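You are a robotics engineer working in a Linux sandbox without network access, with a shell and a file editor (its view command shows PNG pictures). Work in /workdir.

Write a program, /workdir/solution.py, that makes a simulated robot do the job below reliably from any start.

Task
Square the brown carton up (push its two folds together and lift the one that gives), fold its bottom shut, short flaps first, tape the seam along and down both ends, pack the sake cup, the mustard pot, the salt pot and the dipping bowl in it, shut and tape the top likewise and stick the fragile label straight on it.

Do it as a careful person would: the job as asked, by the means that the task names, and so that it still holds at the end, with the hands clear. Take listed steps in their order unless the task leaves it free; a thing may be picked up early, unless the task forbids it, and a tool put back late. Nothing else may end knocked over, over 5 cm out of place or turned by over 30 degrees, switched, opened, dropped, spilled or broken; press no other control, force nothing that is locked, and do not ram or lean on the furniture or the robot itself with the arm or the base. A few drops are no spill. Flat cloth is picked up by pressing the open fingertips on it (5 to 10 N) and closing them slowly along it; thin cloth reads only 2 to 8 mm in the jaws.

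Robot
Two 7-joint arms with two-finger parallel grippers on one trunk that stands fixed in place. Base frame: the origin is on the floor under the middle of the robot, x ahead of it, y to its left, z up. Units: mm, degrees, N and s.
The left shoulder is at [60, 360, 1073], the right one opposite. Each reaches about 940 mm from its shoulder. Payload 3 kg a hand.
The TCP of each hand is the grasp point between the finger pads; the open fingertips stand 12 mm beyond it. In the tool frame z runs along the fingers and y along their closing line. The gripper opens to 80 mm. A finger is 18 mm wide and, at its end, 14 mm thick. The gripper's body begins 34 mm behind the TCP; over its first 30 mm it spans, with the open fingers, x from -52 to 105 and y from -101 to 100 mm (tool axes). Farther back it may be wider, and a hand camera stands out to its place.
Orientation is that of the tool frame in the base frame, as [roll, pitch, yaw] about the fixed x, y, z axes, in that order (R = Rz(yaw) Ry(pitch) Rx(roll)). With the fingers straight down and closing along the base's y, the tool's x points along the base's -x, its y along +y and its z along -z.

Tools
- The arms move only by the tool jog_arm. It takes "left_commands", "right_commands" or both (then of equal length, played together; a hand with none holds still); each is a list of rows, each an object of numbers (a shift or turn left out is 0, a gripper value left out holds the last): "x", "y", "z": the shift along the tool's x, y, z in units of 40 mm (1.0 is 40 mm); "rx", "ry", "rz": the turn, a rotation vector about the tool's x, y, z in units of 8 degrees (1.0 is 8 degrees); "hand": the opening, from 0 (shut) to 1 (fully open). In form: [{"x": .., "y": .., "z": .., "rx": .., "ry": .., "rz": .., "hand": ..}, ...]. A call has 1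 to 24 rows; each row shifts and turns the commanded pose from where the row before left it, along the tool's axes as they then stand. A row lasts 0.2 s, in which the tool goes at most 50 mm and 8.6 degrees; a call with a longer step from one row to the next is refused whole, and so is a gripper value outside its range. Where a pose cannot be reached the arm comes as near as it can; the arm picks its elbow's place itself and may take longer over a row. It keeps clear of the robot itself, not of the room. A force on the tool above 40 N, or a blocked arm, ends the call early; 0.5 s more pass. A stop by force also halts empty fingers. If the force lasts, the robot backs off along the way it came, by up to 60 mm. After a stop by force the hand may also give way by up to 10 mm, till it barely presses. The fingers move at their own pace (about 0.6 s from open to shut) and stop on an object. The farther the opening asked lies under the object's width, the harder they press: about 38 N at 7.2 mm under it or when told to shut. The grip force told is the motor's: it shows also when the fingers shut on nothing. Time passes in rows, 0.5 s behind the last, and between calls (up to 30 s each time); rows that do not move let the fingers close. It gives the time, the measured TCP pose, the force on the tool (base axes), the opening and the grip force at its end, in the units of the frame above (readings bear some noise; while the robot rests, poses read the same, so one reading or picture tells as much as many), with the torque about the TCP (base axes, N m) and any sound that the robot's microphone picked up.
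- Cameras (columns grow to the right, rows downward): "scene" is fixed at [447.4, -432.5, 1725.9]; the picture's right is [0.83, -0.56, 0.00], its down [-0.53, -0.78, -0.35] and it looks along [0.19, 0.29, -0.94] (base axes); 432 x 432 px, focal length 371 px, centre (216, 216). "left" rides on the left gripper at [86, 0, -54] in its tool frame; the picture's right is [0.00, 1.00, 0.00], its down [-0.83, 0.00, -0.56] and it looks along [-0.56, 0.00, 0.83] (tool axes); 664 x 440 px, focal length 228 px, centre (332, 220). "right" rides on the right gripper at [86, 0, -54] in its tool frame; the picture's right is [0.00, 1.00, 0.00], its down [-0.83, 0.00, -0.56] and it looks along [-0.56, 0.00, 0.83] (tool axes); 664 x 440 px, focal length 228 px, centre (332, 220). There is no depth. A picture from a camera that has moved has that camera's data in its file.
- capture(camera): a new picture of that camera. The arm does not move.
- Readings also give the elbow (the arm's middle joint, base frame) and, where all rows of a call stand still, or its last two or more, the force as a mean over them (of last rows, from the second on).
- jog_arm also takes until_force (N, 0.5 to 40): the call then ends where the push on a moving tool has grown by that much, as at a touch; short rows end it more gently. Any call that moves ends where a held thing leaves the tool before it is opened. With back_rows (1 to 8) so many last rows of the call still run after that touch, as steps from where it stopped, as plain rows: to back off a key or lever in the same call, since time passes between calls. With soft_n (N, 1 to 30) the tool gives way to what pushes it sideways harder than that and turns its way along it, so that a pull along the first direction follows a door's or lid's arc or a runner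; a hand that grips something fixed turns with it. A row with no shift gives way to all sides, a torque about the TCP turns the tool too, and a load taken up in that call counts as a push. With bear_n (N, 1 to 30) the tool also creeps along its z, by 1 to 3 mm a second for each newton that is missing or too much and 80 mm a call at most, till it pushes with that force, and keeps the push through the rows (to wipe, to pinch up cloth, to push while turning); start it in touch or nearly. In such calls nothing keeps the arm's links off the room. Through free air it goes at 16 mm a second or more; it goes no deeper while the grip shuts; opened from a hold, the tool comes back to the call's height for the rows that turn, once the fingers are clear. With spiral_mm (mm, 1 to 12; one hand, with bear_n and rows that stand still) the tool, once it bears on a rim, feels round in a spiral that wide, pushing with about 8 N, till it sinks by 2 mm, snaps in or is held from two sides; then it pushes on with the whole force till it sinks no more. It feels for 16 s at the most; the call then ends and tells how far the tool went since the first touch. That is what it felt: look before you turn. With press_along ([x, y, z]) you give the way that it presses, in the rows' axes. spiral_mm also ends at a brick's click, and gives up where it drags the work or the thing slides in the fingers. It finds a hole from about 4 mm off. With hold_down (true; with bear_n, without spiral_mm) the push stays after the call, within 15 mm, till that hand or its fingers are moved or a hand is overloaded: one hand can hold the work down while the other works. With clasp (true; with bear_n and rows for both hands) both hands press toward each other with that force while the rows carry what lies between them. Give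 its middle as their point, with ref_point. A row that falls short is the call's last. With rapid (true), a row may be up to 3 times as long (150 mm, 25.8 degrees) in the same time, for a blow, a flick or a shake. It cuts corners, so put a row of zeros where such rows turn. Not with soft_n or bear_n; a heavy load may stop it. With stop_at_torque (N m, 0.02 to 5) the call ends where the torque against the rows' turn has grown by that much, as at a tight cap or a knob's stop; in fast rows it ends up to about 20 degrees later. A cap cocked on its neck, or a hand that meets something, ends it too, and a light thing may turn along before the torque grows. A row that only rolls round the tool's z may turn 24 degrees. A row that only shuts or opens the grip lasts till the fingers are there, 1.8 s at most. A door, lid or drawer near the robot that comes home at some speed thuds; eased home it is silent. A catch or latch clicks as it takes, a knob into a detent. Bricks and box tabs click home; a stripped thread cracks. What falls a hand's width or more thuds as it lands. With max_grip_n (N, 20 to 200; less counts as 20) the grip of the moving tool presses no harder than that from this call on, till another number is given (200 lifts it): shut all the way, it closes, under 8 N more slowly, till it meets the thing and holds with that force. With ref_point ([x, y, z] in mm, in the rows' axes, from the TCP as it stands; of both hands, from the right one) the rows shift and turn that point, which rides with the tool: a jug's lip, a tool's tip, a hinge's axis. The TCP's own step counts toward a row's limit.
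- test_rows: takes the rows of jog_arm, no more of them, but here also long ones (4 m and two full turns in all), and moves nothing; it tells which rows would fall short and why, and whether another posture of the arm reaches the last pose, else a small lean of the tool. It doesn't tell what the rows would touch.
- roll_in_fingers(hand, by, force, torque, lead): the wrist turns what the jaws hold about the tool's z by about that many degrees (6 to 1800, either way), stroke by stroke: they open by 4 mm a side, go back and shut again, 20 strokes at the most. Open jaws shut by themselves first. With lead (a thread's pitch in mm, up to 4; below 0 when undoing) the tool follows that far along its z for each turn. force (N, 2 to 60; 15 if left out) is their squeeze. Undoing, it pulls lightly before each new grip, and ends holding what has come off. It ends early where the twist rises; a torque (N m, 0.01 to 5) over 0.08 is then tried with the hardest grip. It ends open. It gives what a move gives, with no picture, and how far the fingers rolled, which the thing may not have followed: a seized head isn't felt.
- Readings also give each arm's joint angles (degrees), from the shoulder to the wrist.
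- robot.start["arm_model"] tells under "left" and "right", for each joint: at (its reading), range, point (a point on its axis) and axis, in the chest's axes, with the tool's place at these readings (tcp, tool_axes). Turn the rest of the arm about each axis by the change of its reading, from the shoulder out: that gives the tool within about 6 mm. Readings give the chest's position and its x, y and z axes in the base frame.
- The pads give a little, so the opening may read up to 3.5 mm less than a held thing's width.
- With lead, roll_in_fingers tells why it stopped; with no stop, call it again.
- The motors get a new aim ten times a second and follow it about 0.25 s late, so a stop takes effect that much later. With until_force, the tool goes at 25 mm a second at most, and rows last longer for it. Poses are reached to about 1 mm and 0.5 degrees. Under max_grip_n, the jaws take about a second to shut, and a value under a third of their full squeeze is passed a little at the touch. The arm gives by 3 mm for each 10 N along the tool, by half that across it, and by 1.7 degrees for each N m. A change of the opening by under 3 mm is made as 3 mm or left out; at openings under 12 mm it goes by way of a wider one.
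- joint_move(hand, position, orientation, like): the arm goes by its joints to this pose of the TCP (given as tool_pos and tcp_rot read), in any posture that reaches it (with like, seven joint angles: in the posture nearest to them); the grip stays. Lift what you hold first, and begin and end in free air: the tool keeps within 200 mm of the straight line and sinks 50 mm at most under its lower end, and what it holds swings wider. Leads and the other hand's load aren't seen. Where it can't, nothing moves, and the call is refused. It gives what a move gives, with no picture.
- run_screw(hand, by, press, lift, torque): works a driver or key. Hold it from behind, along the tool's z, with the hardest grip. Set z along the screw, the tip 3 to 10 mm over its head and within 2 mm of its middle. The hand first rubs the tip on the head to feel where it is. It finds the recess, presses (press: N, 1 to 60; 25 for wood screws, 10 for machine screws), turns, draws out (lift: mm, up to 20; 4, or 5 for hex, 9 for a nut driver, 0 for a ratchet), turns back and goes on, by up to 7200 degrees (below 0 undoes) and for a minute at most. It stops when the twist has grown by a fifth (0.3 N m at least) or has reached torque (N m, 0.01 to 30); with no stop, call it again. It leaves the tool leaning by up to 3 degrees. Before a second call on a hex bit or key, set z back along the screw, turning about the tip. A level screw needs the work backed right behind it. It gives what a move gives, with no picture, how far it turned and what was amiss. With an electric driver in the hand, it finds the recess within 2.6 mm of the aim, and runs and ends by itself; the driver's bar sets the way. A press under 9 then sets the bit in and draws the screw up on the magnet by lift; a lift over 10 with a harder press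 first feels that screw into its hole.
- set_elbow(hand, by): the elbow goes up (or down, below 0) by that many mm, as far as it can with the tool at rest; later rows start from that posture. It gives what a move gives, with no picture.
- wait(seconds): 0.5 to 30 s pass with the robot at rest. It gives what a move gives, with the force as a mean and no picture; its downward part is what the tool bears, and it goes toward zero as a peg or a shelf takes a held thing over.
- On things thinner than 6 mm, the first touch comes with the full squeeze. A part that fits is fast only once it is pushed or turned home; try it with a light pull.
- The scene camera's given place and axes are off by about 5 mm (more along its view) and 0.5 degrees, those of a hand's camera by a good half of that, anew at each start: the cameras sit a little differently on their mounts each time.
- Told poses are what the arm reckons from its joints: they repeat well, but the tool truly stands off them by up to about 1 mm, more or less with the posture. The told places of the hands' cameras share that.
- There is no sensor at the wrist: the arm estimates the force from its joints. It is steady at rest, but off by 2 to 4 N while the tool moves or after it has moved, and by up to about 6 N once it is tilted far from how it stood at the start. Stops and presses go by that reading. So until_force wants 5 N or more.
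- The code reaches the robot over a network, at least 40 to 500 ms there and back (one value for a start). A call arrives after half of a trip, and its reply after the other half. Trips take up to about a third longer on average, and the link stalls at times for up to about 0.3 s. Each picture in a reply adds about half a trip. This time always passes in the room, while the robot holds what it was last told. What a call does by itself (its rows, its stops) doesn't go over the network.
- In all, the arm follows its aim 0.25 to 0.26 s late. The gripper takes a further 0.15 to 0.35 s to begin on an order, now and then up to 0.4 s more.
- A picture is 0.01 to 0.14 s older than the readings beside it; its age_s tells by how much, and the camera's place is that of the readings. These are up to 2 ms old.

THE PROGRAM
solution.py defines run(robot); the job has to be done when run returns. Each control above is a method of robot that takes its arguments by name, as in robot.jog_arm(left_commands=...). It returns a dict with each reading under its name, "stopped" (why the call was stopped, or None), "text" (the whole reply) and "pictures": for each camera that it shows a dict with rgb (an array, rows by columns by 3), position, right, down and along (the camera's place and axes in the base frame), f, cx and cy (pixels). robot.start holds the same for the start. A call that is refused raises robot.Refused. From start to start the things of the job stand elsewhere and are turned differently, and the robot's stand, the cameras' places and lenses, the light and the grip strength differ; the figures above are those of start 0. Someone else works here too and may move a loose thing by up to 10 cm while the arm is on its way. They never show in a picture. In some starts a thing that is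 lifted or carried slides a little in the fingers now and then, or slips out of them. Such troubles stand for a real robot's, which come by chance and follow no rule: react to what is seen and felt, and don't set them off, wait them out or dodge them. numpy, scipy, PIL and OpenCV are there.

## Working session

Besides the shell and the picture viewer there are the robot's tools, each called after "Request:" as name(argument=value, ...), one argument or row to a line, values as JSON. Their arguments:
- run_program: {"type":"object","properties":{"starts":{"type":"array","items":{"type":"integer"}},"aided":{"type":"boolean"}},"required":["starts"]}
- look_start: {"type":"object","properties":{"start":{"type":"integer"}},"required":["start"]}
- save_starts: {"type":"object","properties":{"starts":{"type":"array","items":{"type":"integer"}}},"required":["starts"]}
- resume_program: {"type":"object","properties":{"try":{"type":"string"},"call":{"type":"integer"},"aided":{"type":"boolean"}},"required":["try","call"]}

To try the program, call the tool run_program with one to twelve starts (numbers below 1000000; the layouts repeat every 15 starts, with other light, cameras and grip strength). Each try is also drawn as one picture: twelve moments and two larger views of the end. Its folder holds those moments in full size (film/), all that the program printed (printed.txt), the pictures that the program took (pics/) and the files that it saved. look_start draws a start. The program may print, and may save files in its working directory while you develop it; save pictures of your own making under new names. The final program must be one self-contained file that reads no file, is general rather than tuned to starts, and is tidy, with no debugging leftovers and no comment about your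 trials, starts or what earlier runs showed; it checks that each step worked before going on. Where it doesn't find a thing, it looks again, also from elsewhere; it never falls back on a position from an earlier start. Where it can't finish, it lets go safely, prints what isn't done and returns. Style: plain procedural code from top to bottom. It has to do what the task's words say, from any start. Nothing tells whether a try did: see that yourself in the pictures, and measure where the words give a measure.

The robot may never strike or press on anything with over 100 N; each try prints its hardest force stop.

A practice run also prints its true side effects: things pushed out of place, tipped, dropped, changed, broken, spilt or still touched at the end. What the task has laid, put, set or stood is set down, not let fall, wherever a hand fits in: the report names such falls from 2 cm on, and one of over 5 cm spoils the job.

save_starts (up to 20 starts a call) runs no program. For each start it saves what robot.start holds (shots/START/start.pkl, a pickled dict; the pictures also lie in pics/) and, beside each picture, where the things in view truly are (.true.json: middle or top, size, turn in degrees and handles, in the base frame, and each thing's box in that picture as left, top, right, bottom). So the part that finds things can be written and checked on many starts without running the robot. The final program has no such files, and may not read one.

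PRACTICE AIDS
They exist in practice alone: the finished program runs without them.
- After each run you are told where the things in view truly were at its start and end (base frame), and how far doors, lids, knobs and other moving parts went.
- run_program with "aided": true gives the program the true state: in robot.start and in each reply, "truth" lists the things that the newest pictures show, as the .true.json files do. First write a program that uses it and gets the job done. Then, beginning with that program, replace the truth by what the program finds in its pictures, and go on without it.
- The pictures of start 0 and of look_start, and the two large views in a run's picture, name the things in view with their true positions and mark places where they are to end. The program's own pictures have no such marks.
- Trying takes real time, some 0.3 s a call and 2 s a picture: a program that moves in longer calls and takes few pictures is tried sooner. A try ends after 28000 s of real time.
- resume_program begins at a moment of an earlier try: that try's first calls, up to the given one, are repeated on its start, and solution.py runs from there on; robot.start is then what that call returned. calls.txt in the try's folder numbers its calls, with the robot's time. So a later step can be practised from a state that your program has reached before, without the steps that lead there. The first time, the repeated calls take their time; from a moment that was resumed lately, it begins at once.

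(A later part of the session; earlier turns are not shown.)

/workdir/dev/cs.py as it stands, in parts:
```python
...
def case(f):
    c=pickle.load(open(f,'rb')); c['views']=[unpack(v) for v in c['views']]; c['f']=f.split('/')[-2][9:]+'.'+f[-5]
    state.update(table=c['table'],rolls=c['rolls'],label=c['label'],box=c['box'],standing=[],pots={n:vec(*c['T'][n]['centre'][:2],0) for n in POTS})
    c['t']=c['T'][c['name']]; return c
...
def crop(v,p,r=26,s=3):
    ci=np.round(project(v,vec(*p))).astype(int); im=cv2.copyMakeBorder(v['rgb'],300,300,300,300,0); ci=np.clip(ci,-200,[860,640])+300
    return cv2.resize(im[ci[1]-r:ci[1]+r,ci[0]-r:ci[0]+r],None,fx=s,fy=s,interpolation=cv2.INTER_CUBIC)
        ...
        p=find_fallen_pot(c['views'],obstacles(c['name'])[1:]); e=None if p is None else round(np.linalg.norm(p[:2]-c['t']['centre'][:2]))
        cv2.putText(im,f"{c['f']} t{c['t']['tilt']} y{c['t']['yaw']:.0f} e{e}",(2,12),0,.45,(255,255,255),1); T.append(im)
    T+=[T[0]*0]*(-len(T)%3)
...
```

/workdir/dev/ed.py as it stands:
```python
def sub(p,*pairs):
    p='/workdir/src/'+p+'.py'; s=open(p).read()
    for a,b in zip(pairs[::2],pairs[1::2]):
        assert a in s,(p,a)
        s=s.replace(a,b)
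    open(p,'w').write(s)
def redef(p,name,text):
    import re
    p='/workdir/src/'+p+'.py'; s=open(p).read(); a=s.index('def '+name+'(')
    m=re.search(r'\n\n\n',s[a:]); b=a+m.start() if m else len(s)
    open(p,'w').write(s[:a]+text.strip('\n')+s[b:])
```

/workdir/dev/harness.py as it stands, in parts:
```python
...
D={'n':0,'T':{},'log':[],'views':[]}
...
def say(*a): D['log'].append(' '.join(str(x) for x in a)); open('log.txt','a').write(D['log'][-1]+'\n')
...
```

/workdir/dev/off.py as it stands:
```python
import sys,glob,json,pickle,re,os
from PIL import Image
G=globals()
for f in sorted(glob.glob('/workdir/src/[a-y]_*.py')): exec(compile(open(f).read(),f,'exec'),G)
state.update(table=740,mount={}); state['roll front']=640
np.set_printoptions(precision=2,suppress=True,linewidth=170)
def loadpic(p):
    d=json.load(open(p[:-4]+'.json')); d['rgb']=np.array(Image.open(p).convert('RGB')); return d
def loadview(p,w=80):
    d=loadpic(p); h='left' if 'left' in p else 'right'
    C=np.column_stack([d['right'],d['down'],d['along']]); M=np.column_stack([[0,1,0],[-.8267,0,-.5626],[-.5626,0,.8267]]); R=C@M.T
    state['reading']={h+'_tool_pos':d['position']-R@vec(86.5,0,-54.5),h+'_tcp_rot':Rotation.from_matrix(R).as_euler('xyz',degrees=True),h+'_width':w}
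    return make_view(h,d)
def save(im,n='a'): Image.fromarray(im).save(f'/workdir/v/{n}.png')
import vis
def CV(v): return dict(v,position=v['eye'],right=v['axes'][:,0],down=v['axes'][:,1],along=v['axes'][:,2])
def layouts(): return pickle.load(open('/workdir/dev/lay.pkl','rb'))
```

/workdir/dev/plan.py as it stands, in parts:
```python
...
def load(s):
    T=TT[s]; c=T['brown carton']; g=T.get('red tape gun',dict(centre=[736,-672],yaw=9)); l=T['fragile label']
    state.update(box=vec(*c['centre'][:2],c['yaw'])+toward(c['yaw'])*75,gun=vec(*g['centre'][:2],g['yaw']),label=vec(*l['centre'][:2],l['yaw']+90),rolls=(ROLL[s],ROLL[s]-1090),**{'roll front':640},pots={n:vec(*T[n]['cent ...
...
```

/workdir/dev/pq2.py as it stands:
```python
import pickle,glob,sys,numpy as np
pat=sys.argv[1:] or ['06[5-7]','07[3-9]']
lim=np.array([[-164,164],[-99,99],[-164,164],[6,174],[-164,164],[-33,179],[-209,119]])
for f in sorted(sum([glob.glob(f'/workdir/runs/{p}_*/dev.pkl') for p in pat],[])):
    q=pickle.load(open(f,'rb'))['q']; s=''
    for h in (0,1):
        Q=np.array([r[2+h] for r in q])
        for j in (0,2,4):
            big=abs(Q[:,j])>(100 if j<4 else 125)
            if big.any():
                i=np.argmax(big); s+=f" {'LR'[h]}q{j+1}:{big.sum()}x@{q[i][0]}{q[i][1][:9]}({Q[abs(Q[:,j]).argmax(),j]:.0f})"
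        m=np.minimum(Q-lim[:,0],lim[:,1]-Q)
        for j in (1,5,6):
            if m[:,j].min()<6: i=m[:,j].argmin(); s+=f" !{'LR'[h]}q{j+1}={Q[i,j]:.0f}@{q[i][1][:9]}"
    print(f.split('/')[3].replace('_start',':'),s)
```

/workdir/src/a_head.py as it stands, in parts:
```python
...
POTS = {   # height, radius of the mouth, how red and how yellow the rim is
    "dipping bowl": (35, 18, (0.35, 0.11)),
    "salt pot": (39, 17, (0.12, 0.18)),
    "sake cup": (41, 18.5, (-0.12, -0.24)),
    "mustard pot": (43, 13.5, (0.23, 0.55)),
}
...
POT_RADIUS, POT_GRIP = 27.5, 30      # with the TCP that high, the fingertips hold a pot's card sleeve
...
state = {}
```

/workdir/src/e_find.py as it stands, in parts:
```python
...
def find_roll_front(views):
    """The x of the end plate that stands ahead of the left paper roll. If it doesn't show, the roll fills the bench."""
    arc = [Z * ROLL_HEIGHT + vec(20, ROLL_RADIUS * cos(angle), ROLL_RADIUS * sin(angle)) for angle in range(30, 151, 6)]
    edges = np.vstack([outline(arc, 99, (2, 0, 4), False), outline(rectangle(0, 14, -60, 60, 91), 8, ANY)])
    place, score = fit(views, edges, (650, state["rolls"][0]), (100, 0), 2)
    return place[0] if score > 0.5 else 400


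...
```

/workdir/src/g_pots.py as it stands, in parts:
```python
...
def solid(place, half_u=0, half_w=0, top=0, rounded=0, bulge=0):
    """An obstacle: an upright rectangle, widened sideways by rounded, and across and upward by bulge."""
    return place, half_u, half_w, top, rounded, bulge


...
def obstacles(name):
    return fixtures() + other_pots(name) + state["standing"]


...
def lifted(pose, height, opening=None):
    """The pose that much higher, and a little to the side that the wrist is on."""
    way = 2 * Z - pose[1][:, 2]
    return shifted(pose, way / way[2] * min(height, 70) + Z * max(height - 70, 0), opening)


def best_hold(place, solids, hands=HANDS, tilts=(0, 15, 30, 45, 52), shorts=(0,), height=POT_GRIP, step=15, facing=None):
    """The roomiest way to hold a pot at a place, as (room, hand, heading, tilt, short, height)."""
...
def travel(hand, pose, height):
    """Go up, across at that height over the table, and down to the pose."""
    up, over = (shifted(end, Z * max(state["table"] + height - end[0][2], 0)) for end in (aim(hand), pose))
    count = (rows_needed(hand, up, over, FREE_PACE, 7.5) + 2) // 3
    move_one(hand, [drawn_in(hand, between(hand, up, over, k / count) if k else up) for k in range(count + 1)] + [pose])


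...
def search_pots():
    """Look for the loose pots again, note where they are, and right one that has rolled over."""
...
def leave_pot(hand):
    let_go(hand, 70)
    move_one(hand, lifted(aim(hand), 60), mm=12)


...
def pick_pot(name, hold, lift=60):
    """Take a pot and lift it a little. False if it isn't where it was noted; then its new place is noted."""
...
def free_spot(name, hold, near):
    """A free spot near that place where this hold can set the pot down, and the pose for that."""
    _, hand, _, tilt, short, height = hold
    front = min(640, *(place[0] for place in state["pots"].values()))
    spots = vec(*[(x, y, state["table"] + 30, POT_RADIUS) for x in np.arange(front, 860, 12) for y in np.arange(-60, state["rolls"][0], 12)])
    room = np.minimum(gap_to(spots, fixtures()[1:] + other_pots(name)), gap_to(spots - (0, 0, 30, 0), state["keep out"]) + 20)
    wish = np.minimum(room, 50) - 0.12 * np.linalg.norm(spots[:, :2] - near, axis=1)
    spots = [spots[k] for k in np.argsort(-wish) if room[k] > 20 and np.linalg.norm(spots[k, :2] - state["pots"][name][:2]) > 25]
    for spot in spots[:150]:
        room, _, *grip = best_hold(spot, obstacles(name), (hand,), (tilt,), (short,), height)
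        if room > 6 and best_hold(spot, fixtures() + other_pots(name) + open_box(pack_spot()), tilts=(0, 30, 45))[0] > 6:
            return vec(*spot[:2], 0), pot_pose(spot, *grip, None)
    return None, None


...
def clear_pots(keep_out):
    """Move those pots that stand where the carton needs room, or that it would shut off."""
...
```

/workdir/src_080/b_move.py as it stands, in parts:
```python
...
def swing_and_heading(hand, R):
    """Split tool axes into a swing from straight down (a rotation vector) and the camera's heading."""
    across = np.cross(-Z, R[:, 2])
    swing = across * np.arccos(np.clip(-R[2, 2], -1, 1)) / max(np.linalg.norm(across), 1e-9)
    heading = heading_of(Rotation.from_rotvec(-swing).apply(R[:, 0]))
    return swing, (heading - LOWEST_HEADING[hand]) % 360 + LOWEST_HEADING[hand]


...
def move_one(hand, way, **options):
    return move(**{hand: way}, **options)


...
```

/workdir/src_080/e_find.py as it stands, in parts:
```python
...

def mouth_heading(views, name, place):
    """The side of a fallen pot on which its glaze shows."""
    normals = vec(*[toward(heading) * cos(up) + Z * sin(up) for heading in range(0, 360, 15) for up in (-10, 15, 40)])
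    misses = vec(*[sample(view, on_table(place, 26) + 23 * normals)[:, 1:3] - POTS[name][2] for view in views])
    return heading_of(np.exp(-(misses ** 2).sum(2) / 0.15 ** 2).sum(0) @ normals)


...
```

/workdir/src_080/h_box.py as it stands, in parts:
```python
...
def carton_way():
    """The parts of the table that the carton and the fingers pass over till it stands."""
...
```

```bash
cd /workdir/dev; python3 - <<'E'
from ed import *
sub('e_find','return place[0] if score > 0.5 else 400','return place[0] if score > 0.46 else 400')
sub('g_pots','''    wish = np.minimum(room, 50) - 0.12 * np.linalg.norm(spots[:, :2] - near, axis=1)
''','''    wish = np.minimum(room, 50) - 0.12 * np.linalg.norm(spots[:, :2] - near, axis=1) + np.minimum(spots[:, 0] - 630, 0)
''')
E
python3 plan.py | cut -c1-270 | grep -E "^(1|4|7|9) "
cat > x_tip2.py <<'E'

def pack_view(v):
    d={k:v[k] for k in ('eye','axes','f','cx','cy','hand')}
    d['png']=cv2.imencode('.png',v['rgb'])[1]; d['clearpng']=cv2.imencode('.png',v['clear'])[1]; return d
_ffp=find_fallen_pot; K=[0]
def find_fallen_pot(views,name,solids):
    say('CASE',name,D['T'][name])
    if K[0]<10: pickle.dump(dict(name=name,T=D['T'],views=[pack_view(v) for v in views],table=state['table'],rolls=state['rolls'],label=state['label'],box=state['box']),open(f'case{K[0]}.pkl','wb'))
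    K[0]+=1
    return _ffp(views,name,solids)
def tipping():
    rng=np.random.default_rng(int(abs(state['reading']['left_force'][0])*1000+state['table']*100))
    clear_pots(carton_way())
    state['keep out'],state['standing']=[solid(state['box'],181,127,30)],[]
    for name in list(POTS)[::-1]*2:
        if K[0]>=6: break
        p=state['pots'][name]
        hold=next((h for h in (best_hold(p,obstacles(name),tilts=(t,)) for t in rng.permutation([-30,52])) if h[0]>4),None)
        if hold is None: continue
        near=(rng.uniform(700,800),rng.uniform(0,state['rolls'][0]-100))
        pose=free_spot(name,(*hold[:3],52 if hold[3]<10 else -30,0,POT_GRIP),near)[1]
        if pose is None or pose[0][0]<660: continue
        try:
            if pick_pot(name,hold):
                travel(hold[1],lifted(pose,60),150)
                move_one(hold[1],lifted(pose,rng.choice([3,3,15])),mm=8)
                leave_pot(hold[1])
        except Slip as s: leave_pot(s.args[0])
        say('TIPPED',name); search_pots()
    print([D['T'][n]['tilt'] for n in POTS],K)
STEPS=[survey,tipping]
E
sed -i 's/^mouth_heading/find_roll_front/' watch; ./build add=x_tip2.py; (OMP_NUM_THREADS=1 OPENBLAS_NUM_THREADS=1 nohup python3 mover.py > /tmp/mover.out 2>&1 &)
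```

```text
1 drag0 dip(888,-37)R375/45s:10 sal(687,32)R180/0:24 mus(776,181)L45/52s:4 | dip(655,144)R120/30:7* mus(595,204)R345/30:17* sal(703,60)R315/30:21* sak(595,59)R180/30:25* 2s
4 drag0 sal(793,163)L75/30:25 dip(798,399)L255/-14^40s:-2 | dip(691,216)R390/30:9* mus(771,281)L0/30:13 mus(643,120)R315/30:25* sal(667,300)L180/0:24 sal(643,120)R315/30:25* sak(583,235)R345/30:25* 3s
7 drag52 sal(910,-175)R360/45:20 sak(678,-4)R180/0:24 dip(777,128)L270/2^40:-0 | dip(728,12)R315/30:12* mus(596,170)R345/30:5* sal(680,108)R120/30:14* sak(632,24)R165/30:25* 3s
9 drag35 sak(662,43)R180/0:24 | dip(790,51)R360/30:24* mus(629,248)R375/30:4* sal(759,186)L45/45:23 sal(736,36)R375/30:19* sak(641,84)R135/30:25* 1s
built 1769
```

Request:
run_program(
  starts=[37,1,4,9,13,14],
  aided=true,
)

```text
start 37: the program ran to its end; ended at 423 s after 160 calls; force stops 0; side effects: none; picture: runs/082_start37/film.png
truly, at the start (base frame, mm): brown carton middle [704.0, -294.0, 742.0], turned -67.0 degrees; sake cup middle [678.0, -4.0, 760.0], turned 106.0 degrees; brown carton inside top [663.0, -311.0, 818.0], turned -67.0 degrees; mustard pot middle [596.0, 170.0, 761.0], turned -150.0 degrees; salt pot middle [910.0, -175.0, 759.0], turned -180.0 degrees; dipping bowl middle [777.0, 128.0, 757.0], turned -15.0 degrees; fragile label middle [865.0, 55.0, 815.0], turned -95.0 degrees; brown carton left bottom flap middle [614.0, -299.0, 748.0], turned to 0.0 degrees (shut 90.0, open 0.0); brown carton front bottom flap middle [622.0, -329.0, 742.0], turned to 0.0 degrees (shut 90.0, open 0.0); brown carton left wall middle [692.0, -267.0, 748.0], turned to 2.0 degrees (shut 90.0, open 0.0); brown carton back bottom flap middle [680.0, -467.0, 751.0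], turned to 0.0 degrees (shut 90.0, open 0.0); brown carton back wall middle [762.0, -433.0, 751.0], turned to 178.0 degrees (shut 90.0, open 0.0); brown carton left top flap middle [771.0, -234.0, 748.0], turned to 0.0 degrees (shut 90.0, open 0.0); brown carton front top flap middle [786.0, -260.0, 742.0], turned to 0.0 degrees (shut 90.0, open 0.0); brown carton back top flap middle [843.0, -398.0, 751.0], turned to 0.0 degrees (shut 90.0, open 0.0); label feeder middle [891.0, 53.0, 777.0], turned -95.0 degrees
truly, at the end (base frame, mm): brown carton middle [704.0, -294.0, 742.0], turned -67.0 degrees; sake cup middle [723.0, 24.0, 760.0], turned -3.0 degrees; brown carton inside top [663.0, -311.0, 818.0], turned -67.0 degrees; mustard pot middle [769.0, -23.0, 761.0], turned 137.0 degrees; salt pot middle [648.0, 95.0, 759.0], turned -174.0 degrees; dipping bowl middle [632.0, 0.0, 757.0], turned -65.0 degrees; fragile label middle [865.0, 55.0, 815.0], turned -95.0 degrees; label feeder middle [891.0, 53.0, 777.0], turned -95.0 degrees; brown carton back bottom flap middle [680.0, -467.0, 751.0], turned to 0.0 degrees (shut 90.0, open 0.0); brown carton front bottom flap middle [622.0, -329.0, 742.0], turned to 0.0 degrees (shut 90.0, open 0.0); brown carton left bottom flap middle [614.0, -299.0, 748.0], turned to 0.0 degrees (shut 90.0, open 0.0); brown carton left top flap middle [771.0, -234.0, 748.0], turned to 0.0 degrees (shut 90.0, open 0.0); brown carton back wall middle [762.0, -433.0, 751.0], turned to 178.0 degrees (shut 90.0, open 0.0); brown carton left wall middle [692.0, -267.0, 748.0], turned to 2.0 degrees (shut 90.0, open 0.0); brown carton front top flap middle [786.0, -260.0, 742.0], turned to 0.0 degrees (shut 90.0, open 0.0)
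truly, parts that move: brown carton left bottom flap turns from 90 (shut) to 0 (open) degrees: 0 at the start, 0 to 0 on the way, 0 at the end; brown carton front bottom flap turns from 90 (shut) to 0 (open) degrees: 0 at the start, 0 to 0 on the way, 0 at the end; brown carton left wall turns from 90 (shut) to 0 (open) degrees: 2 at the start, 2 to 2 on the way, 2 at the end; brown carton back bottom flap turns from 90 (shut) to 0 (open) degrees: 0 at the start, 0 to 0 on the way, 0 at the end; brown carton back wall turns from 90 (shut) to 0 (open) degrees: 178 at the start, 178 to 178 on the way, 178 at the end; brown carton left top flap turns from 90 (shut) to 0 (open) degrees: 0 at the start, 0 to 0 on the way, 0 at the end; brown carton front top flap turns from 90 (shut) to 0 (open) degrees: 0 at the start, 0 to 0 on the way, 0 at the end; brown carton back top flap turns from 90 (shut) to 0 (open) degrees: 0 at the start, 0 to 0 on the way, 0 at the end
[0, 0, 0, 0] [1]
OK to tipping 160

start 1: the program ran to its end; ended at 684 s after 237 calls; force stops 0; side effects: none; picture: runs/082_start1/film.png
truly, at the start (base frame, mm): brown carton middle [714.0, -143.0, 742.0], turned -80.0 degrees; sake cup middle [595.0, 59.0, 760.0], turned -89.0 degrees; brown carton inside top [670.0, -151.0, 818.0], turned -80.0 degrees; mustard pot middle [776.0, 181.0, 761.0], turned 35.0 degrees; salt pot middle [687.0, 32.0, 759.0], turned -87.0 degrees; dipping bowl middle [888.0, -37.0, 757.0], turned 157.0 degrees; fragile label middle [903.0, 106.0, 815.0], turned -105.0 degrees; brown carton back bottom flap middle [653.0, -307.0, 751.0], turned to 0.0 degrees (shut 90.0, open 0.0); brown carton back wall middle [740.0, -291.0, 751.0],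 turned to 178.0 degrees (shut 90.0, open 0.0); brown carton front bottom flap middle [626.0, -159.0, 742.0], turned to 0.0 degrees (shut 90.0, open 0.0); brown carton left bottom flap middle [625.0, -129.0, 748.0], turned to 0.0 degrees (shut 90.0, open 0.0); brown carton left wall middle [708.0, -114.0, 748.0], turned to 2.0 degrees (shut 90.0, open 0.0); brown carton back top flap middle [828.0, -275.0, 751.0], turned to 0.0 degrees (shut 90.0, open 0.0); brown carton front top flap middle [801.0, -127.0, 742.0], turned to 0.0 degrees (shut 90.0, open 0.0); brown carton left top flap middle [792.0, -98.0, 748.0], turned to 0.0 degrees (shut 90.0, open 0.0)
truly, at the end (base frame, mm): brown carton middle [714.0, -143.0, 742.0], turned -80.0 degrees; sake cup middle [595.0, 59.0, 760.0], turned -89.0 degrees; brown carton inside top [670.0, -151.0, 818.0], turned -80.0 degrees; mustard pot middle [774.0, 111.0, 761.0], turned 39.0 degrees; salt pot middle [744.0, 10.0, 759.0], turned 93.0 degrees; dipping bowl middle [654.0, 146.0, 757.0], turned -104.0 degrees; fragile label middle [903.0, 106.0, 815.0], turned -105.0 degrees; label feeder middle [928.0, 100.0, 777.0], turned -105.0 degrees; brown carton left top flap middle [792.0, -99.0, 748.0], turned to 0.0 degrees (shut 90.0, open 0.0); brown carton left wall middle [708.0, -114.0, 748.0], turned to 2.0 degrees (shut 90.0, open 0.0); brown carton front top flap middle [801.0, -127.0, 742.0], turned to 0.0 degrees (shut 90.0, open 0.0); brown carton left bottom flap middle [625.0, -129.0, 748.0], turned to 0.0 degrees (shut 90.0, open 0.0); brown carton front bottom flap middle [626.0, -159.0, 742.0], turned to 0.0 degrees (shut 90.0, open 0.0); brown carton back bottom flap middle [653.0, -307.0, 751.0], turned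 to 0.0 degrees (shut 90.0, open 0.0); brown carton back wall middle [740.0, -291.0, 751.0], turned to 178.0 degrees (shut 90.0, open 0.0); brown carton back top flap middle [828.0, -275.0, 751.0], turned to 0.0 degrees (shut 90.0, open 0.0)
truly, parts that move: brown carton back bottom flap turns from 90 (shut) to 0 (open) degrees: 0 at the start, 0 to 0 on the way, 0 at the end; brown carton back wall turns from 90 (shut) to 0 (open) degrees: 178 at the start, 178 to 178 on the way, 178 at the end; brown carton front bottom flap turns from 90 (shut) to 0 (open) degrees: 0 at the start, 0 to 0 on the way, 0 at the end; brown carton left bottom flap turns from 90 (shut) to 0 (open) degrees: 0 at the start, 0 to 0 on the way, 0 at the end; brown carton left wall turns from 90 (shut) to 0 (open) degrees: 2 at the start, 2 to 2 on the way, 2 at the end; brown carton back top flap turns from 90 (shut) to 0 (open) degrees: 0 at the start, 0 to 0 on the way, 0 at the end; brown carton front top flap turns from 90 (shut) to 0 (open) degrees: 0 at the start, 0 to 0 on the way, 0 at the end; brown carton left top flap turns from 90 (shut) to 0 (open) degrees: 0 at the start, 0 to 0 on the way, 0 at the end
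[0, 0, 0, 0] [8]
OK to tipping 237

start 4: the program ran to its end; ended at 295 s after 120 calls; force stops 0; side effects: none; picture: runs/082_start4/film.png
truly, at the start (base frame, mm): brown carton middle [740.0, 25.0, 742.0], turned -90.0 degrees; sake cup middle [583.0, 235.0, 760.0], turned -5.0 degrees; brown carton inside top [695.0, 25.0, 818.0], turned -90.0 degrees; mustard pot middle [771.0, 281.0, 761.0], turned 44.0 degrees; salt pot middle [793.0, 163.0, 759.0], turned -165.0 degrees; dipping bowl middle [798.0, 399.0, 757.0], turned 105.0 degrees; fragile label middle [860.0, 280.0, 815.0], turned -90.0 degrees; brown carton back bottom flap middle [651.0, -125.0, 751.0], turned to 0.0 degrees (shut 90.0, open 0.0); brown carton back wall middle [740.0, -125.0, 751.0], turned to 178.0 degrees (shut 90.0, open 0.0); brown carton back top flap middle [829.0, -125.0, 751.0], turned to 0.0 degrees (shut 90.0, open 0.0); brown carton front bottom flap middle [651.0, 25.0, 742.0], turned to 0.0 degrees (shut 90.0, open 0.0); brown carton left bottom flap middle [655.0, 55.0, 748.0], turned to 0.0 degrees (shut 90.0, open 0.0); brown carton left wall middle [740.0, 55.0, 748.0], turned to 2.0 degrees (shut 90.0, open 0.0); red tape gun middle [774.0, -391.0, 769.0], turned 10.0 degrees; brown carton front top flap middle [829.0, 25.0, 742.0], turned to 0.0 degrees (shut 90.0, open 0.0); brown carton left top flap middle [825.0, 55.0, 748.0], turned to 0.0 degrees (shut 90.0, open 0.0)
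truly, at the end (base frame, mm): sake cup middle [686.0, 193.0, 760.0], turned 41.0 degrees; brown carton inside top [695.0, 25.0, 818.0], turned -90.0 degrees; mustard pot middle [771.0, 281.0, 761.0], turned 44.0 degrees; salt pot middle [665.0, 300.0, 759.0], turned 30.0 degrees; dipping bowl middle [701.0, 376.0, 757.0], turned 105.0 degrees; fragile label middle [860.0, 280.0, 815.0], turned -90.0 degrees; brown carton left wall middle [740.0, 55.0, 748.0], turned to 2.0 degrees (shut 90.0, open 0.0); brown carton left bottom flap middle [655.0, 55.0, 748.0], turned to 0.0 degrees (shut 90.0, open 0.0); brown carton left top flap middle [825.0, 55.0, 748.0], turned to 0.0 degrees (shut 90.0, open 0.0); brown carton front bottom flap middle [651.0, 25.0, 742.0], turned to 0.0 degrees (shut 90.0, open 0.0); brown carton front top flap middle [829.0, 25.0, 742.0], turned to 0.0 degrees (shut 90.0, open 0.0); brown carton back wall middle [740.0, -125.0, 751.0], turned to 178.0 degrees (shut 90.0, open 0.0); brown carton back bottom flap middle [651.0, -125.0, 751.0], turned to 0.0 degrees (shut 90.0, open 0.0); brown carton back top flap middle [829.0, -125.0, 751.0], turned to 0.0 degrees (shut 90.0, open 0.0); brown carton right wall middle [740.0, -155.0, 744.0], turned to 2.0 degrees (shut 90.0, open 0.0); brown carton right bottom flap middle [655.0, -155.0, 744.0], turned to -0.0 degrees (shut 90.0, open 0.0)
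truly, parts that move: brown carton back bottom flap turns from 90 (shut) to 0 (open) degrees: 0 at the start, 0 to 0 on the way, 0 at the end; brown carton back wall turns from 90 (shut) to 0 (open) degrees: 178 at the start, 178 to 178 on the way, 178 at the end; brown carton back top flap turns from 90 (shut) to 0 (open) degrees: 0 at the start, 0 to 0 on the way, 0 at the end; brown carton front bottom flap turns from 90 (shut) to 0 (open) degrees: 0 at the start, 0 to 0 on the way, 0 at the end; brown carton left bottom flap turns from 90 (shut) to 0 (open) degrees: 0 at the start, 0 to 0 on the way, 0 at the end; brown carton left wall turns from 90 (shut) to 0 (open) degrees: 2 at the start, 2 to 2 on the way, 2 at the end; brown carton front top flap turns from 90 (shut) to 0 (open) degrees: 0 at the start, 0 to 0 on the way, 0 at the end; brown carton left top flap turns from 90 (shut) to 0 (open) degrees: 0 at the start, 0 to 0 on the way, 0 at the end
[0, 0, 0, 0] [2]
OK to tipping 120

start 9: the program ran to its end; ended at 234 s after 90 calls; force stops 0; side effects: none; picture: runs/082_start9/film.png
truly, at the start (base frame, mm): brown carton middle [746.0, -152.0, 742.0], turned -90.0 degrees; sake cup middle [662.0, 43.0, 760.0], turned 145.0 degrees; brown carton inside top [701.0, -152.0, 818.0], turned -90.0 degrees; mustard pot middle [629.0, 248.0, 761.0], turned -92.0 degrees; salt pot middle [759.0, 186.0, 759.0], turned -168.0 degrees; dipping bowl middle [790.0, 51.0, 757.0], turned -19.0 degrees; fragile label middle [888.0, 140.0, 815.0], turned -81.0 degrees; brown carton back bottom flap middle [658.0, -303.0, 751.0], turned to 0.0 degrees (shut 90.0, open 0.0); brown carton right bottom flap middle [663.0, -333.0,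 744.0], turned to -0.0 degrees (shut 90.0, open 0.0); brown carton front bottom flap middle [657.0, -153.0, 742.0], turned to 0.0 degrees (shut 90.0, open 0.0); brown carton left bottom flap middle [661.0, -123.0, 748.0], turned to 0.0 degrees (shut 90.0, open 0.0); brown carton back wall middle [747.0, -302.0, 751.0], turned to 178.0 degrees (shut 90.0, open 0.0); brown carton left wall middle [746.0, -122.0, 748.0], turned to 2.0 degrees (shut 90.0, open 0.0); brown carton back top flap middle [836.0, -301.0, 751.0], turned to 0.0 degrees (shut 90.0, open 0.0); brown carton front top flap middle [835.0, -151.0, 742.0], turned to 0.0 degrees (shut 90.0, open 0.0); brown carton left top flap middle [831.0, -121.0, 748.0], turned to 0.0 degrees (shut 90.0, open 0.0)
truly, at the end (base frame, mm): brown carton middle [746.0, -152.0, 742.0], turned -90.0 degrees; sake cup middle [713.0, 114.0, 760.0], turned -18.0 degrees; brown carton inside top [701.0, -152.0, 818.0], turned -90.0 degrees; mustard pot middle [629.0, 248.0, 761.0], turned -92.0 degrees; salt pot middle [759.0, 186.0, 759.0], turned -168.0 degrees; dipping bowl middle [769.0, 6.0, 757.0], turned -134.0 degrees; fragile label middle [888.0, 140.0, 815.0], turned -81.0 degrees; label feeder middle [914.0, 144.0, 777.0], turned -81.0 degrees; brown carton left wall middle [746.0, -122.0, 748.0], turned to 2.0 degrees (shut 90.0, open 0.0); brown carton left bottom flap middle [661.0, -123.0, 748.0], turned to 0.0 degrees (shut 90.0, open 0.0); brown carton left top flap middle [831.0, -121.0, 748.0], turned to 0.0 degrees (shut 90.0, open 0.0); brown carton front bottom flap middle [657.0, -153.0, 742.0], turned to 0.0 degrees (shut 90.0, open 0.0); brown carton front top flap middle [835.0, -151.0, 742.0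], turned to 0.0 degrees (shut 90.0, open 0.0); brown carton back bottom flap middle [658.0, -303.0, 751.0], turned to 0.0 degrees (shut 90.0, open 0.0); carton leaflet middle [1018.0, -170.0, 873.0], turned -95.0 degrees; brown carton back wall middle [747.0, -302.0, 751.0], turned to 178.0 degrees (shut 90.0, open 0.0)
truly, parts that move: brown carton back bottom flap turns from 90 (shut) to 0 (open) degrees: 0 at the start, 0 to 0 on the way, 0 at the end; brown carton right bottom flap turns from 90 (shut) to 0 (open) degrees: -0 at the start, -0 to -0 on the way, -0 at the end; brown carton front bottom flap turns from 90 (shut) to 0 (open) degrees: 0 at the start, 0 to 0 on the way, 0 at the end; brown carton left bottom flap turns from 90 (shut) to 0 (open) degrees: 0 at the start, 0 to 0 on the way, 0 at the end; brown carton back wall turns from 90 (shut) to 0 (open) degrees: 178 at the start, 178 to 178 on the way, 178 at the end; brown carton left wall turns from 90 (shut) to 0 (open) degrees: 2 at the start, 2 to 2 on the way, 2 at the end; brown carton back top flap turns from 90 (shut) to 0 (open) degrees: 0 at the start, 0 to 0 on the way, 0 at the end; brown carton front top flap turns from 90 (shut) to 0 (open) degrees: 0 at the start, 0 to 0 on the way, 0 at the end
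[0, 0, 0, 0] [1]
OK to tipping 90

start 13: the program ran to its end; ended at 69 s after 32 calls; force stops 0; side effects: pk mustard was dropped, not set down; mustard pot was let fall 8 cm into its place; picture: runs/082_start13/film.png
truly, at the start (base frame, mm): brown carton middle [731.0, -73.0, 742.0], turned -93.0 degrees; sake cup middle [625.0, 235.0, 760.0], turned 134.0 degrees; brown carton inside top [686.0, -71.0, 818.0], turned -93.0 degrees; mustard pot middle [718.0, 243.0, 761.0], turned -49.0 degrees; salt pot middle [894.0, 91.0, 759.0], turned -24.0 degrees; dipping bowl middle [649.0, 121.0, 757.0], turned 172.0 degrees; fragile label middle [862.0, 282.0, 815.0], turned -81.0 degrees; brown carton back bottom flap middle [634.0, -218.0, 751.0], turned to 0.0 degrees (shut 90.0, open 0.0); brown carton front bottom flap middle [642.0, -68.0, 742.0], turned to 0.0 degrees (shut 90.0, open 0.0); brown carton left bottom flap middle [648.0, -39.0, 748.0], turned to 0.0 degrees (shut 90.0, open 0.0); brown carton back wall middle [723.0, -223.0, 751.0], turned to 178.0 degrees (shut 90.0, open 0.0); brown carton left wall middle [733.0, -43.0, 748.0], turned to 2.0 degrees (shut 90.0, open 0.0); brown carton back top flap middle [811.0, -228.0, 751.0], turned to 0.0 degrees (shut 90.0, open 0.0); label feeder middle [887.0, 286.0, 777.0], turned -81.0 degrees; brown carton left top flap middle [817.0, -48.0, 748.0], turned to 0.0 degrees (shut 90.0, open 0.0); brown carton front top flap middle [820.0, -78.0, 742.0], turned to 0.0 degrees (shut 90.0, open 0.0)
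truly, at the end (base frame, mm): sake cup middle [625.0, 235.0, 760.0], turned 134.0 degrees; brown carton inside top [686.0, -71.0, 818.0], turned -93.0 degrees; mustard pot middle [779.0, 319.0, 761.0], turned -32.0 degrees; salt pot middle [894.0, 91.0, 759.0], turned -24.0 degrees; dipping bowl middle [649.0, 121.0, 757.0], turned 172.0 degrees; fragile label middle [862.0, 282.0, 815.0], turned -81.0 degrees; brown carton left wall middle [733.0, -43.0, 748.0], turned to 2.0 degrees (shut 90.0, open 0.0); brown carton left bottom flap middle [648.0, -39.0, 748.0], turned to 0.0 degrees (shut 90.0, open 0.0); brown carton left top flap middle [817.0, -48.0, 748.0], turned to 0.0 degrees (shut 90.0, open 0.0); brown carton front bottom flap middle [642.0, -68.0, 742.0], turned to 0.0 degrees (shut 90.0, open 0.0); brown carton front top flap middle [820.0, -78.0, 742.0], turned to 0.0 degrees (shut 90.0, open 0.0); label feeder middle [887.0, 286.0, 777.0], turned -81.0 degrees; brown carton back wall middle [723.0, -223.0, 751.0], turned to 178.0 degrees (shut 90.0, open 0.0); brown carton back bottom flap middle [634.0, -218.0, 751.0], turned to 0.0 degrees (shut 90.0, open 0.0); brown carton back top flap middle [811.0, -228.0, 751.0], turned to 0.0 degrees (shut 90.0, open 0.0)
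truly, parts that move: brown carton back bottom flap turns from 90 (shut) to 0 (open) degrees: 0 at the start, 0 to 0 on the way, 0 at the end; brown carton front bottom flap turns from 90 (shut) to 0 (open) degrees: 0 at the start, 0 to 0 on the way, 0 at the end; brown carton left bottom flap turns from 90 (shut) to 0 (open) degrees: 0 at the start, 0 to 0 on the way, 0 at the end; brown carton back wall turns from 90 (shut) to 0 (open) degrees: 178 at the start, 178 to 178 on the way, 178 at the end; brown carton left wall turns from 90 (shut) to 0 (open) degrees: 2 at the start, 2 to 2 on the way, 2 at the end; brown carton back top flap turns from 90 (shut) to 0 (open) degrees: 0 at the start, 0 to 0 on the way, 0 at the end; brown carton left top flap turns from 90 (shut) to 0 (open) degrees: 0 at the start, 0 to 0 on the way, 0 at the end; brown carton front top flap turns from 90 (shut) to 0 (open) degrees: 0 at the start, 0 to 0 on the way, 0 at the end
FAILED in tipping 29 RuntimeError('no hand can get at the mustard pot, which has rolled over')

start 14: the program ran to its end; ended at 246 s after 95 calls; force stops 0; side effects: none; picture: runs/082_start14/film.png
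truly, at the start (base frame, mm): brown carton middle [762.0, -235.0, 742.0], turned -84.0 degrees; sake cup middle [676.0, -17.0, 760.0], turned 65.0 degrees; brown carton inside top [718.0, -240.0, 818.0], turned -84.0 degrees; mustard pot middle [789.0, -9.0, 761.0], turned 163.0 degrees; salt pot middle [754.0, 163.0, 759.0], turned -166.0 degrees; dipping bowl middle [722.0, 70.0, 757.0], turned 177.0 degrees; fragile label middle [892.0, 91.0, 815.0], turned -109.0 degrees; brown carton back bottom flap middle [691.0, -394.0, 751.0], turned to 0.0 degrees (shut 90.0, open 0.0); brown carton front bottom flap middle [674.0, -245.0, 742.0], turned to 0.0 degrees (shut 90.0, open 0.0); brown carton left bottom flap middle [674.0, -215.0, 748.0], turned to 0.0 degrees (shut 90.0, open 0.0); label feeder middle [916.0, 83.0, 777.0], turned -109.0 degrees; brown carton back wall middle [779.0, -384.0, 751.0], turned to 178.0 degrees (shut 90.0, open 0.0); brown carton left wall middle [759.0, -205.0, 748.0], turned to 2.0 degrees (shut 90.0, open 0.0); brown carton back top flap middle [867.0, -374.0, 751.0], turned to 0.0 degrees (shut 90.0, open 0.0)
truly, at the end (base frame, mm): brown carton middle [762.0, -235.0, 742.0], turned -84.0 degrees; sake cup middle [640.0, 25.0, 760.0], turned 65.0 degrees; brown carton inside top [718.0, -240.0, 818.0], turned -84.0 degrees; mustard pot middle [778.0, -11.0, 767.0], turned -58.0 degrees; salt pot middle [754.0, 163.0, 759.0], turned -166.0 degrees; dipping bowl middle [722.0, 70.0, 757.0], turned 177.0 degrees; fragile label middle [892.0, 91.0, 815.0], turned -109.0 degrees; brown carton left bottom flap middle [674.0, -215.0, 748.0], turned to 0.0 degrees (shut 90.0, open 0.0); brown carton front bottom flap middle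 [674.0, -245.0, 742.0], turned to 0.0 degrees (shut 90.0, open 0.0); brown carton left wall middle [759.0, -205.0, 748.0], turned to 2.0 degrees (shut 90.0, open 0.0); brown carton left top flap middle [843.0, -196.0, 748.0], turned to 0.0 degrees (shut 90.0, open 0.0); brown carton back bottom flap middle [691.0, -394.0, 751.0], turned to 0.0 degrees (shut 90.0, open 0.0); brown carton front top flap middle [850.0, -225.0, 742.0], turned to 0.0 degrees (shut 90.0, open 0.0); brown carton back wall middle [779.0, -384.0, 751.0], turned to 178.0 degrees (shut 90.0, open 0.0); brown carton back top flap middle [867.0, -374.0, 751.0], turned to 0.0 degrees (shut 90.0, open 0.0); carton leaflet middle [1057.0, -265.0, 873.0], turned -90.0 degrees
truly, parts that move: brown carton back bottom flap turns from 90 (shut) to 0 (open) degrees: 0 at the start, 0 to 0 on the way, 0 at the end; brown carton front bottom flap turns from 90 (shut) to 0 (open) degrees: 0 at the start, 0 to 0 on the way, 0 at the end; brown carton left bottom flap turns from 90 (shut) to 0 (open) degrees: 0 at the start, 0 to 0 on the way, 0 at the end; brown carton back wall turns from 90 (shut) to 0 (open) degrees: 178 at the start, 178 to 178 on the way, 178 at the end; brown carton left wall turns from 90 (shut) to 0 (open) degrees: 2 at the start, 2 to 2 on the way, 2 at the end; brown carton back top flap turns from 90 (shut) to 0 (open) degrees: 0 at the start, 0 to 0 on the way, 0 at the end; brown carton front top flap turns from 90 (shut) to 0 (open) degrees: 0 at the start, 0 to 0 on the way, 0 at the end; brown carton left top flap turns from 90 (shut) to 0 (open) degrees: 0 at the start, 0 to 0 on the way, 0 at the end
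FAILED in tipping 92 RuntimeError('a pose is out of reach, row 1: joint 5, 6 at its end (1 is at the shoulder); short by 12.0 mm')
```

```bash
cd /workdir; C=1 N=22 W=170 dev/lg 082_start13 "== tipping"; echo ------; C=1 W=200 dev/lg 082_start14 "" | tail -22; echo -----; grep -E "CASE|TIPPED|find_fallen" runs/082_start{1,4,9,37}/log.txt | sed -E "s/.*082_//; s/log.txt://; s/\{'name.*'centre': \[([^]]*)\].*'tilt': ([0-9]+).*/\1 t\2/" | cut -c1-110
```

```text
== tipping 13
14 stand_aside:3 R[0,-3,0]w80 croc[1170,250,814]/-90
find_pot ['mustard pot'] -> [720.5 240.5 0. ]
19 grip_pot:6 L[-1,-2,-3]w54 must[710,250,821]
pick_pot ['mustard pot'] -> True
20 tipping:14 L[-2,-3,-1]w48 stopped in row 4 (left hand): the held thing left the tool must[779,319,762]t179
21 leave_pot:1 L[-1,-2,0]w70 must[779,319,761]t180
TIPPED mustard pot
find_pot ['dipping bowl'] -> [649.8 120.2 0. ]
find_pot ['salt pot'] -> [893.5 89.5 0. ]
find_pot ['sake cup'] -> [624.5 234. 0. ]
find_pot ['mustard pot'] -> None
CASE mustard pot {'name': 'mustard pot', 'centre': [779.0, 319.0, 761.0], 'size': [55.0, 55.0, 43.0], 'yaw': -32.0, 'tilt': 180, 'foot_top_z': [740.0, 783.0]}
find_fallen_pot ['mustard pot'] -> (([777.2, 316. , 0. ]), 225, 50)
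------
64 put_pot:3 R[1,2,-3]w54 must[734,-33,768]t9
65 leave_pot:1 R[1,2,-2]w70 must[734,-35,761]
right_pot ['mustard pot'] -> None
find_pot ['dipping bowl'] -> [723. 69.8 0. ]
find_pot ['salt pot'] -> [754. 163. 0.]
find_pot ['sake cup'] -> [640. 24.5 0. ]
find_pot ['mustard pot'] -> [734. -34.5 0. ]
find_pot ['mustard pot'] -> [734.8 -34.8 0. ]
81 grip_pot:4 R[-1,-1,0]w54 must[734,-34,761]
82 grip_pot:6 R[0,-1,-3]w54 must[723,-37,820]
pick_pot ['mustard pot'] -> True
83 tipping:14 R[0,-1,-2]w54 must[768,-32,887]t74
84 tipping:14 R[0,0,-2]w54 must[775,-29,829]t82
85 tipping:15 R[-1,0,-2]w54 must[789,-19,772]t82
86 leave_pot:1 R[-2,0,-1]w70 must[781,-15,767]t90
87 leave_pot:2 R[1,0,-3]w70 must[778,-11,767]t90
TIPPED mustard pot
88 stand_aside:3 R[1,0,-1]w80 right hand out of reach, row 16 (row 16: joint 5, 6 at its end (1 is at the shoulder); short by
89 stand_aside:3 R[0,0,-1]w80 right hand out of reach, row 1 (row 1: joint 5, 6 at its end (1 is at the shoulder); short by 8.
90 stand_aside:3 R[1,0,-2]w80 right hand out of reach, row 1 (row 1: joint 5, 6 at its end (1 is at the shoulder); short by 6.
91 stand_aside:3 R[0,-1,-2]w80 right hand out of reach, row 1 (row 1: joint 5, 6 at its end (1 is at the shoulder); short by 5.
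92 stand_aside:3 R[0,-1,-1]w80 right hand out of reach, row 1 (row 1: joint 5, 6 at its end (1 is at the shoulder); short by 12
-----
start1/TIPPED salt pot
start1/CASE salt pot 709.0, 44.0, 767.0 t90
start1/   find_fallen_pot ['salt pot'] -> (([707.6,  45.1,   0. ]), 300, 90)
start1/CASE salt pot 726.0, -11.0, 759.0 t180
start1/   find_fallen_pot ['salt pot'] -> (([727.5,  -5. ,   0. ]), 240, 50)
start1/CASE salt pot 685.0, 28.0, 767.0 t126
start1/   find_fallen_pot ['salt pot'] -> (([684.4,  33. ,   0. ]), 270, 50)
start1/CASE salt pot 707.0, 24.0, 759.0 t180
start1/   find_fallen_pot ['salt pot'] -> (([708.1,  28.6,   0. ]), 240, 50)
start1/CASE salt pot 747.0, 24.0, 767.0 t126
start1/   find_fallen_pot ['salt pot'] -> (([748. ,  27.8,   0. ]), 210, 50)
start1/CASE salt pot 707.0, 20.0, 759.0 t180
start1/   find_fallen_pot ['salt pot'] -> (([708.,  25.,   0.]), 240, 50)
start1/TIPPED dipping bowl
start1/CASE salt pot 747.0, 25.0, 767.0 t126
start1/   find_fallen_pot ['salt pot'] -> (([750. ,  27.4,   0. ]), 210, 50)
start1/CASE salt pot 712.0, 29.0, 770.0 t171
start1/   find_fallen_pot ['salt pot'] -> (([710.,  18.,   0.]), 180, 180)
start4/TIPPED sake cup
start4/CASE sake cup 716.0, 181.0, 765.0 t90
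start4/   find_fallen_pot ['sake cup'] -> (([713.5, 180.8,   0. ]), 165, 90)
start4/TIPPED sake cup
start4/CASE sake cup 717.0, 193.0, 766.0 t90
start4/   find_fallen_pot ['sake cup'] -> (([715.9, 192.8,   0. ]), 210, 90)
start9/TIPPED sake cup
start9/TIPPED dipping bowl
start9/CASE dipping bowl 747.0, 16.0, 768.0 t90
start9/   find_fallen_pot ['dipping bowl'] -> (([747.8,  13.5,   0. ]), 285, 90)
start9/TIPPED sake cup
start37/TIPPED mustard pot
start37/TIPPED sake cup
start37/TIPPED salt pot
start37/CASE salt pot 782.0, -58.0, 768.0 t90
start37/   find_fallen_pot ['salt pot'] -> (([780.5, -59. ,   0. ]), 285, 90)
start37/TIPPED mustard pot
start37/TIPPED salt pot
```

```bash
cd /workdir/dev; python3 - <<'E'
import pickle,numpy as np,kin
from plan import *
D=pickle.load(open('../runs/082_start14/dev.pkl','rb'))
for q in D['q'][-13:-3]:
    p,R,*_=kin.fk('right',np.array(q[3])); s,h=swing_and_heading('right',R); print(q[0],q[1],np.round(q[3]).astype(int),p.round(),'head %.0f'%h,'z',R[:,2].round(2))
E
python3 pq2.py 08; cat > cs2.py <<'E'
from cs import *
T=[]
for f in sorted(glob.glob('../runs/082_start1/case[1-7].pkl')+glob.glob('../runs/082_start13/case*.pkl')):
    c=case(f); im=np.hstack([crop(v,c['t']['centre'],22,3) for v in c['views']]); cv2.putText(im,f"{c['f']} t{c['t']['tilt']}",(2,12),0,.45,(255,255,255),1); T.append(im)
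T+=[T[0]*0]*(-len(T)%3); save(np.vstack([np.hstack(T[k:k+3]) for k in range(0,len(T),3)]))
E
python3 cs2.py; cat /tmp/mover.out | cut -c1-200
```

```text
80 grip_pot [ 18  54   5  91 -52   8  54] [735. -35. 770.] head 195 z [ 0.48  0.13 -0.87]
81 grip_pot [ 18  54   5  91 -52   8  55] [735. -35. 770.] head 195 z [ 0.48  0.13 -0.87]
82 grip_pot [ 15  45   8  98 -50  11  52] [724. -37. 829.] head 195 z [ 0.48  0.13 -0.87]
83 tipping [   5   49   15   85 -102   -2  -61] [761. -34. 889.] head 354 z [ 0.65  0.35 -0.67]
84 tipping [  -1   61   27   75 -139    2  -69] [769. -33. 830.] head 390 z [ 0.68  0.4  -0.61]
85 tipping [   2   71   26   64 -139    2  -72] [782. -24. 774.] head 390 z [ 0.69  0.39 -0.61]
86 leave_pot [   3   70   24   64 -137    1  -72] [783. -24. 775.] head 390 z [ 0.68  0.39 -0.62]
87 leave_pot [   0   59   25   75 -137    2  -70] [767. -33. 833.] head 390 z [ 0.68  0.39 -0.62]
88 stand_aside [  11   26    2   89 -164  -33   41] [ 670. -171. 1023.] head 320 z [ 0.5   0.28 -0.82]
89 stand_aside [  10   25    2   90 -162  -33   42] [ 665. -178. 1024.] head 317 z [ 0.49  0.28 -0.82]
115 120 hooks 2
4 True dip>(851,397) lab[860. 280.   0.] roll488 sal(793,163)L75/30:25 HOOKldip>(754,371) | dip(754,371)L270/0:5 dip(643,120)R315/30:25* mus(771,281)L0/30:13 mus(643,120)R315/30:25* sal(667,300)L180/0
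16 False dip>(975,-12) lab[903. 106. -15.] roll289 sal(687,32)R180/0:24 mus(776,181)L45/52s:4 sak(595,59)R180/0:24 sal(703,72)L165/15:23 sak(631,36)R180/0:24 mus(667,156)L240/0:21 sal(763,108)R375/30:
17 True sak>(907,101) lab[887. 215. -18.] roll386 dip(766,90)R360/30:25 sal(733,301)L75/45s:8 mus(576,194)R180/0:24 sal(768,132)L180/0:24 HOOKlsak>(837,101) | dip(660,120)R120/30:19* mus(612,204)R345/
21 False mus>(956,9) lab[897. 153. -17.] roll337 sal(788,3)R360/15:24 dip(788,239)L275/-14^40:2 sak(798,165)L15/30s:19 dip(772,60)L180/0:24 sal(664,72)R180/0:24 sak(640,192)R390/15:24 dip(748,168)L150
47 False sak>(944,95) lab[887. 215. -18.] roll386 dip(766,90)R360/30:25 sal(733,301)L75/45s:8 mus(576,194)R180/0:24 sal(768,132)L180/0:24 dip(660,120)R165/0:24 mus(612,204)L150/0:24 sal(720,240)L135/3
66 False mus>(944,9) lab[897. 153. -17.] roll337 sal(788,3)R360/15:24 dip(788,239)L275/-14^40:2 sak(798,165)L15/30s:19 dip(772,60)L180/0:24 sal(664,72)R180/0:24 sak(640,192)R390/15:24 dip(748,168)L150
118 False sal>(953,67) lab[862. 282.   9.] roll438 mus(718,243)L180/0:24 dip(649,121)R180/0:23 sak(625,235)L165/0:24 dip(661,144)R330/15:24 mus(721,288)L45/15:16 sak(625,312)L120/30:23 mus(733,252)L18
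```

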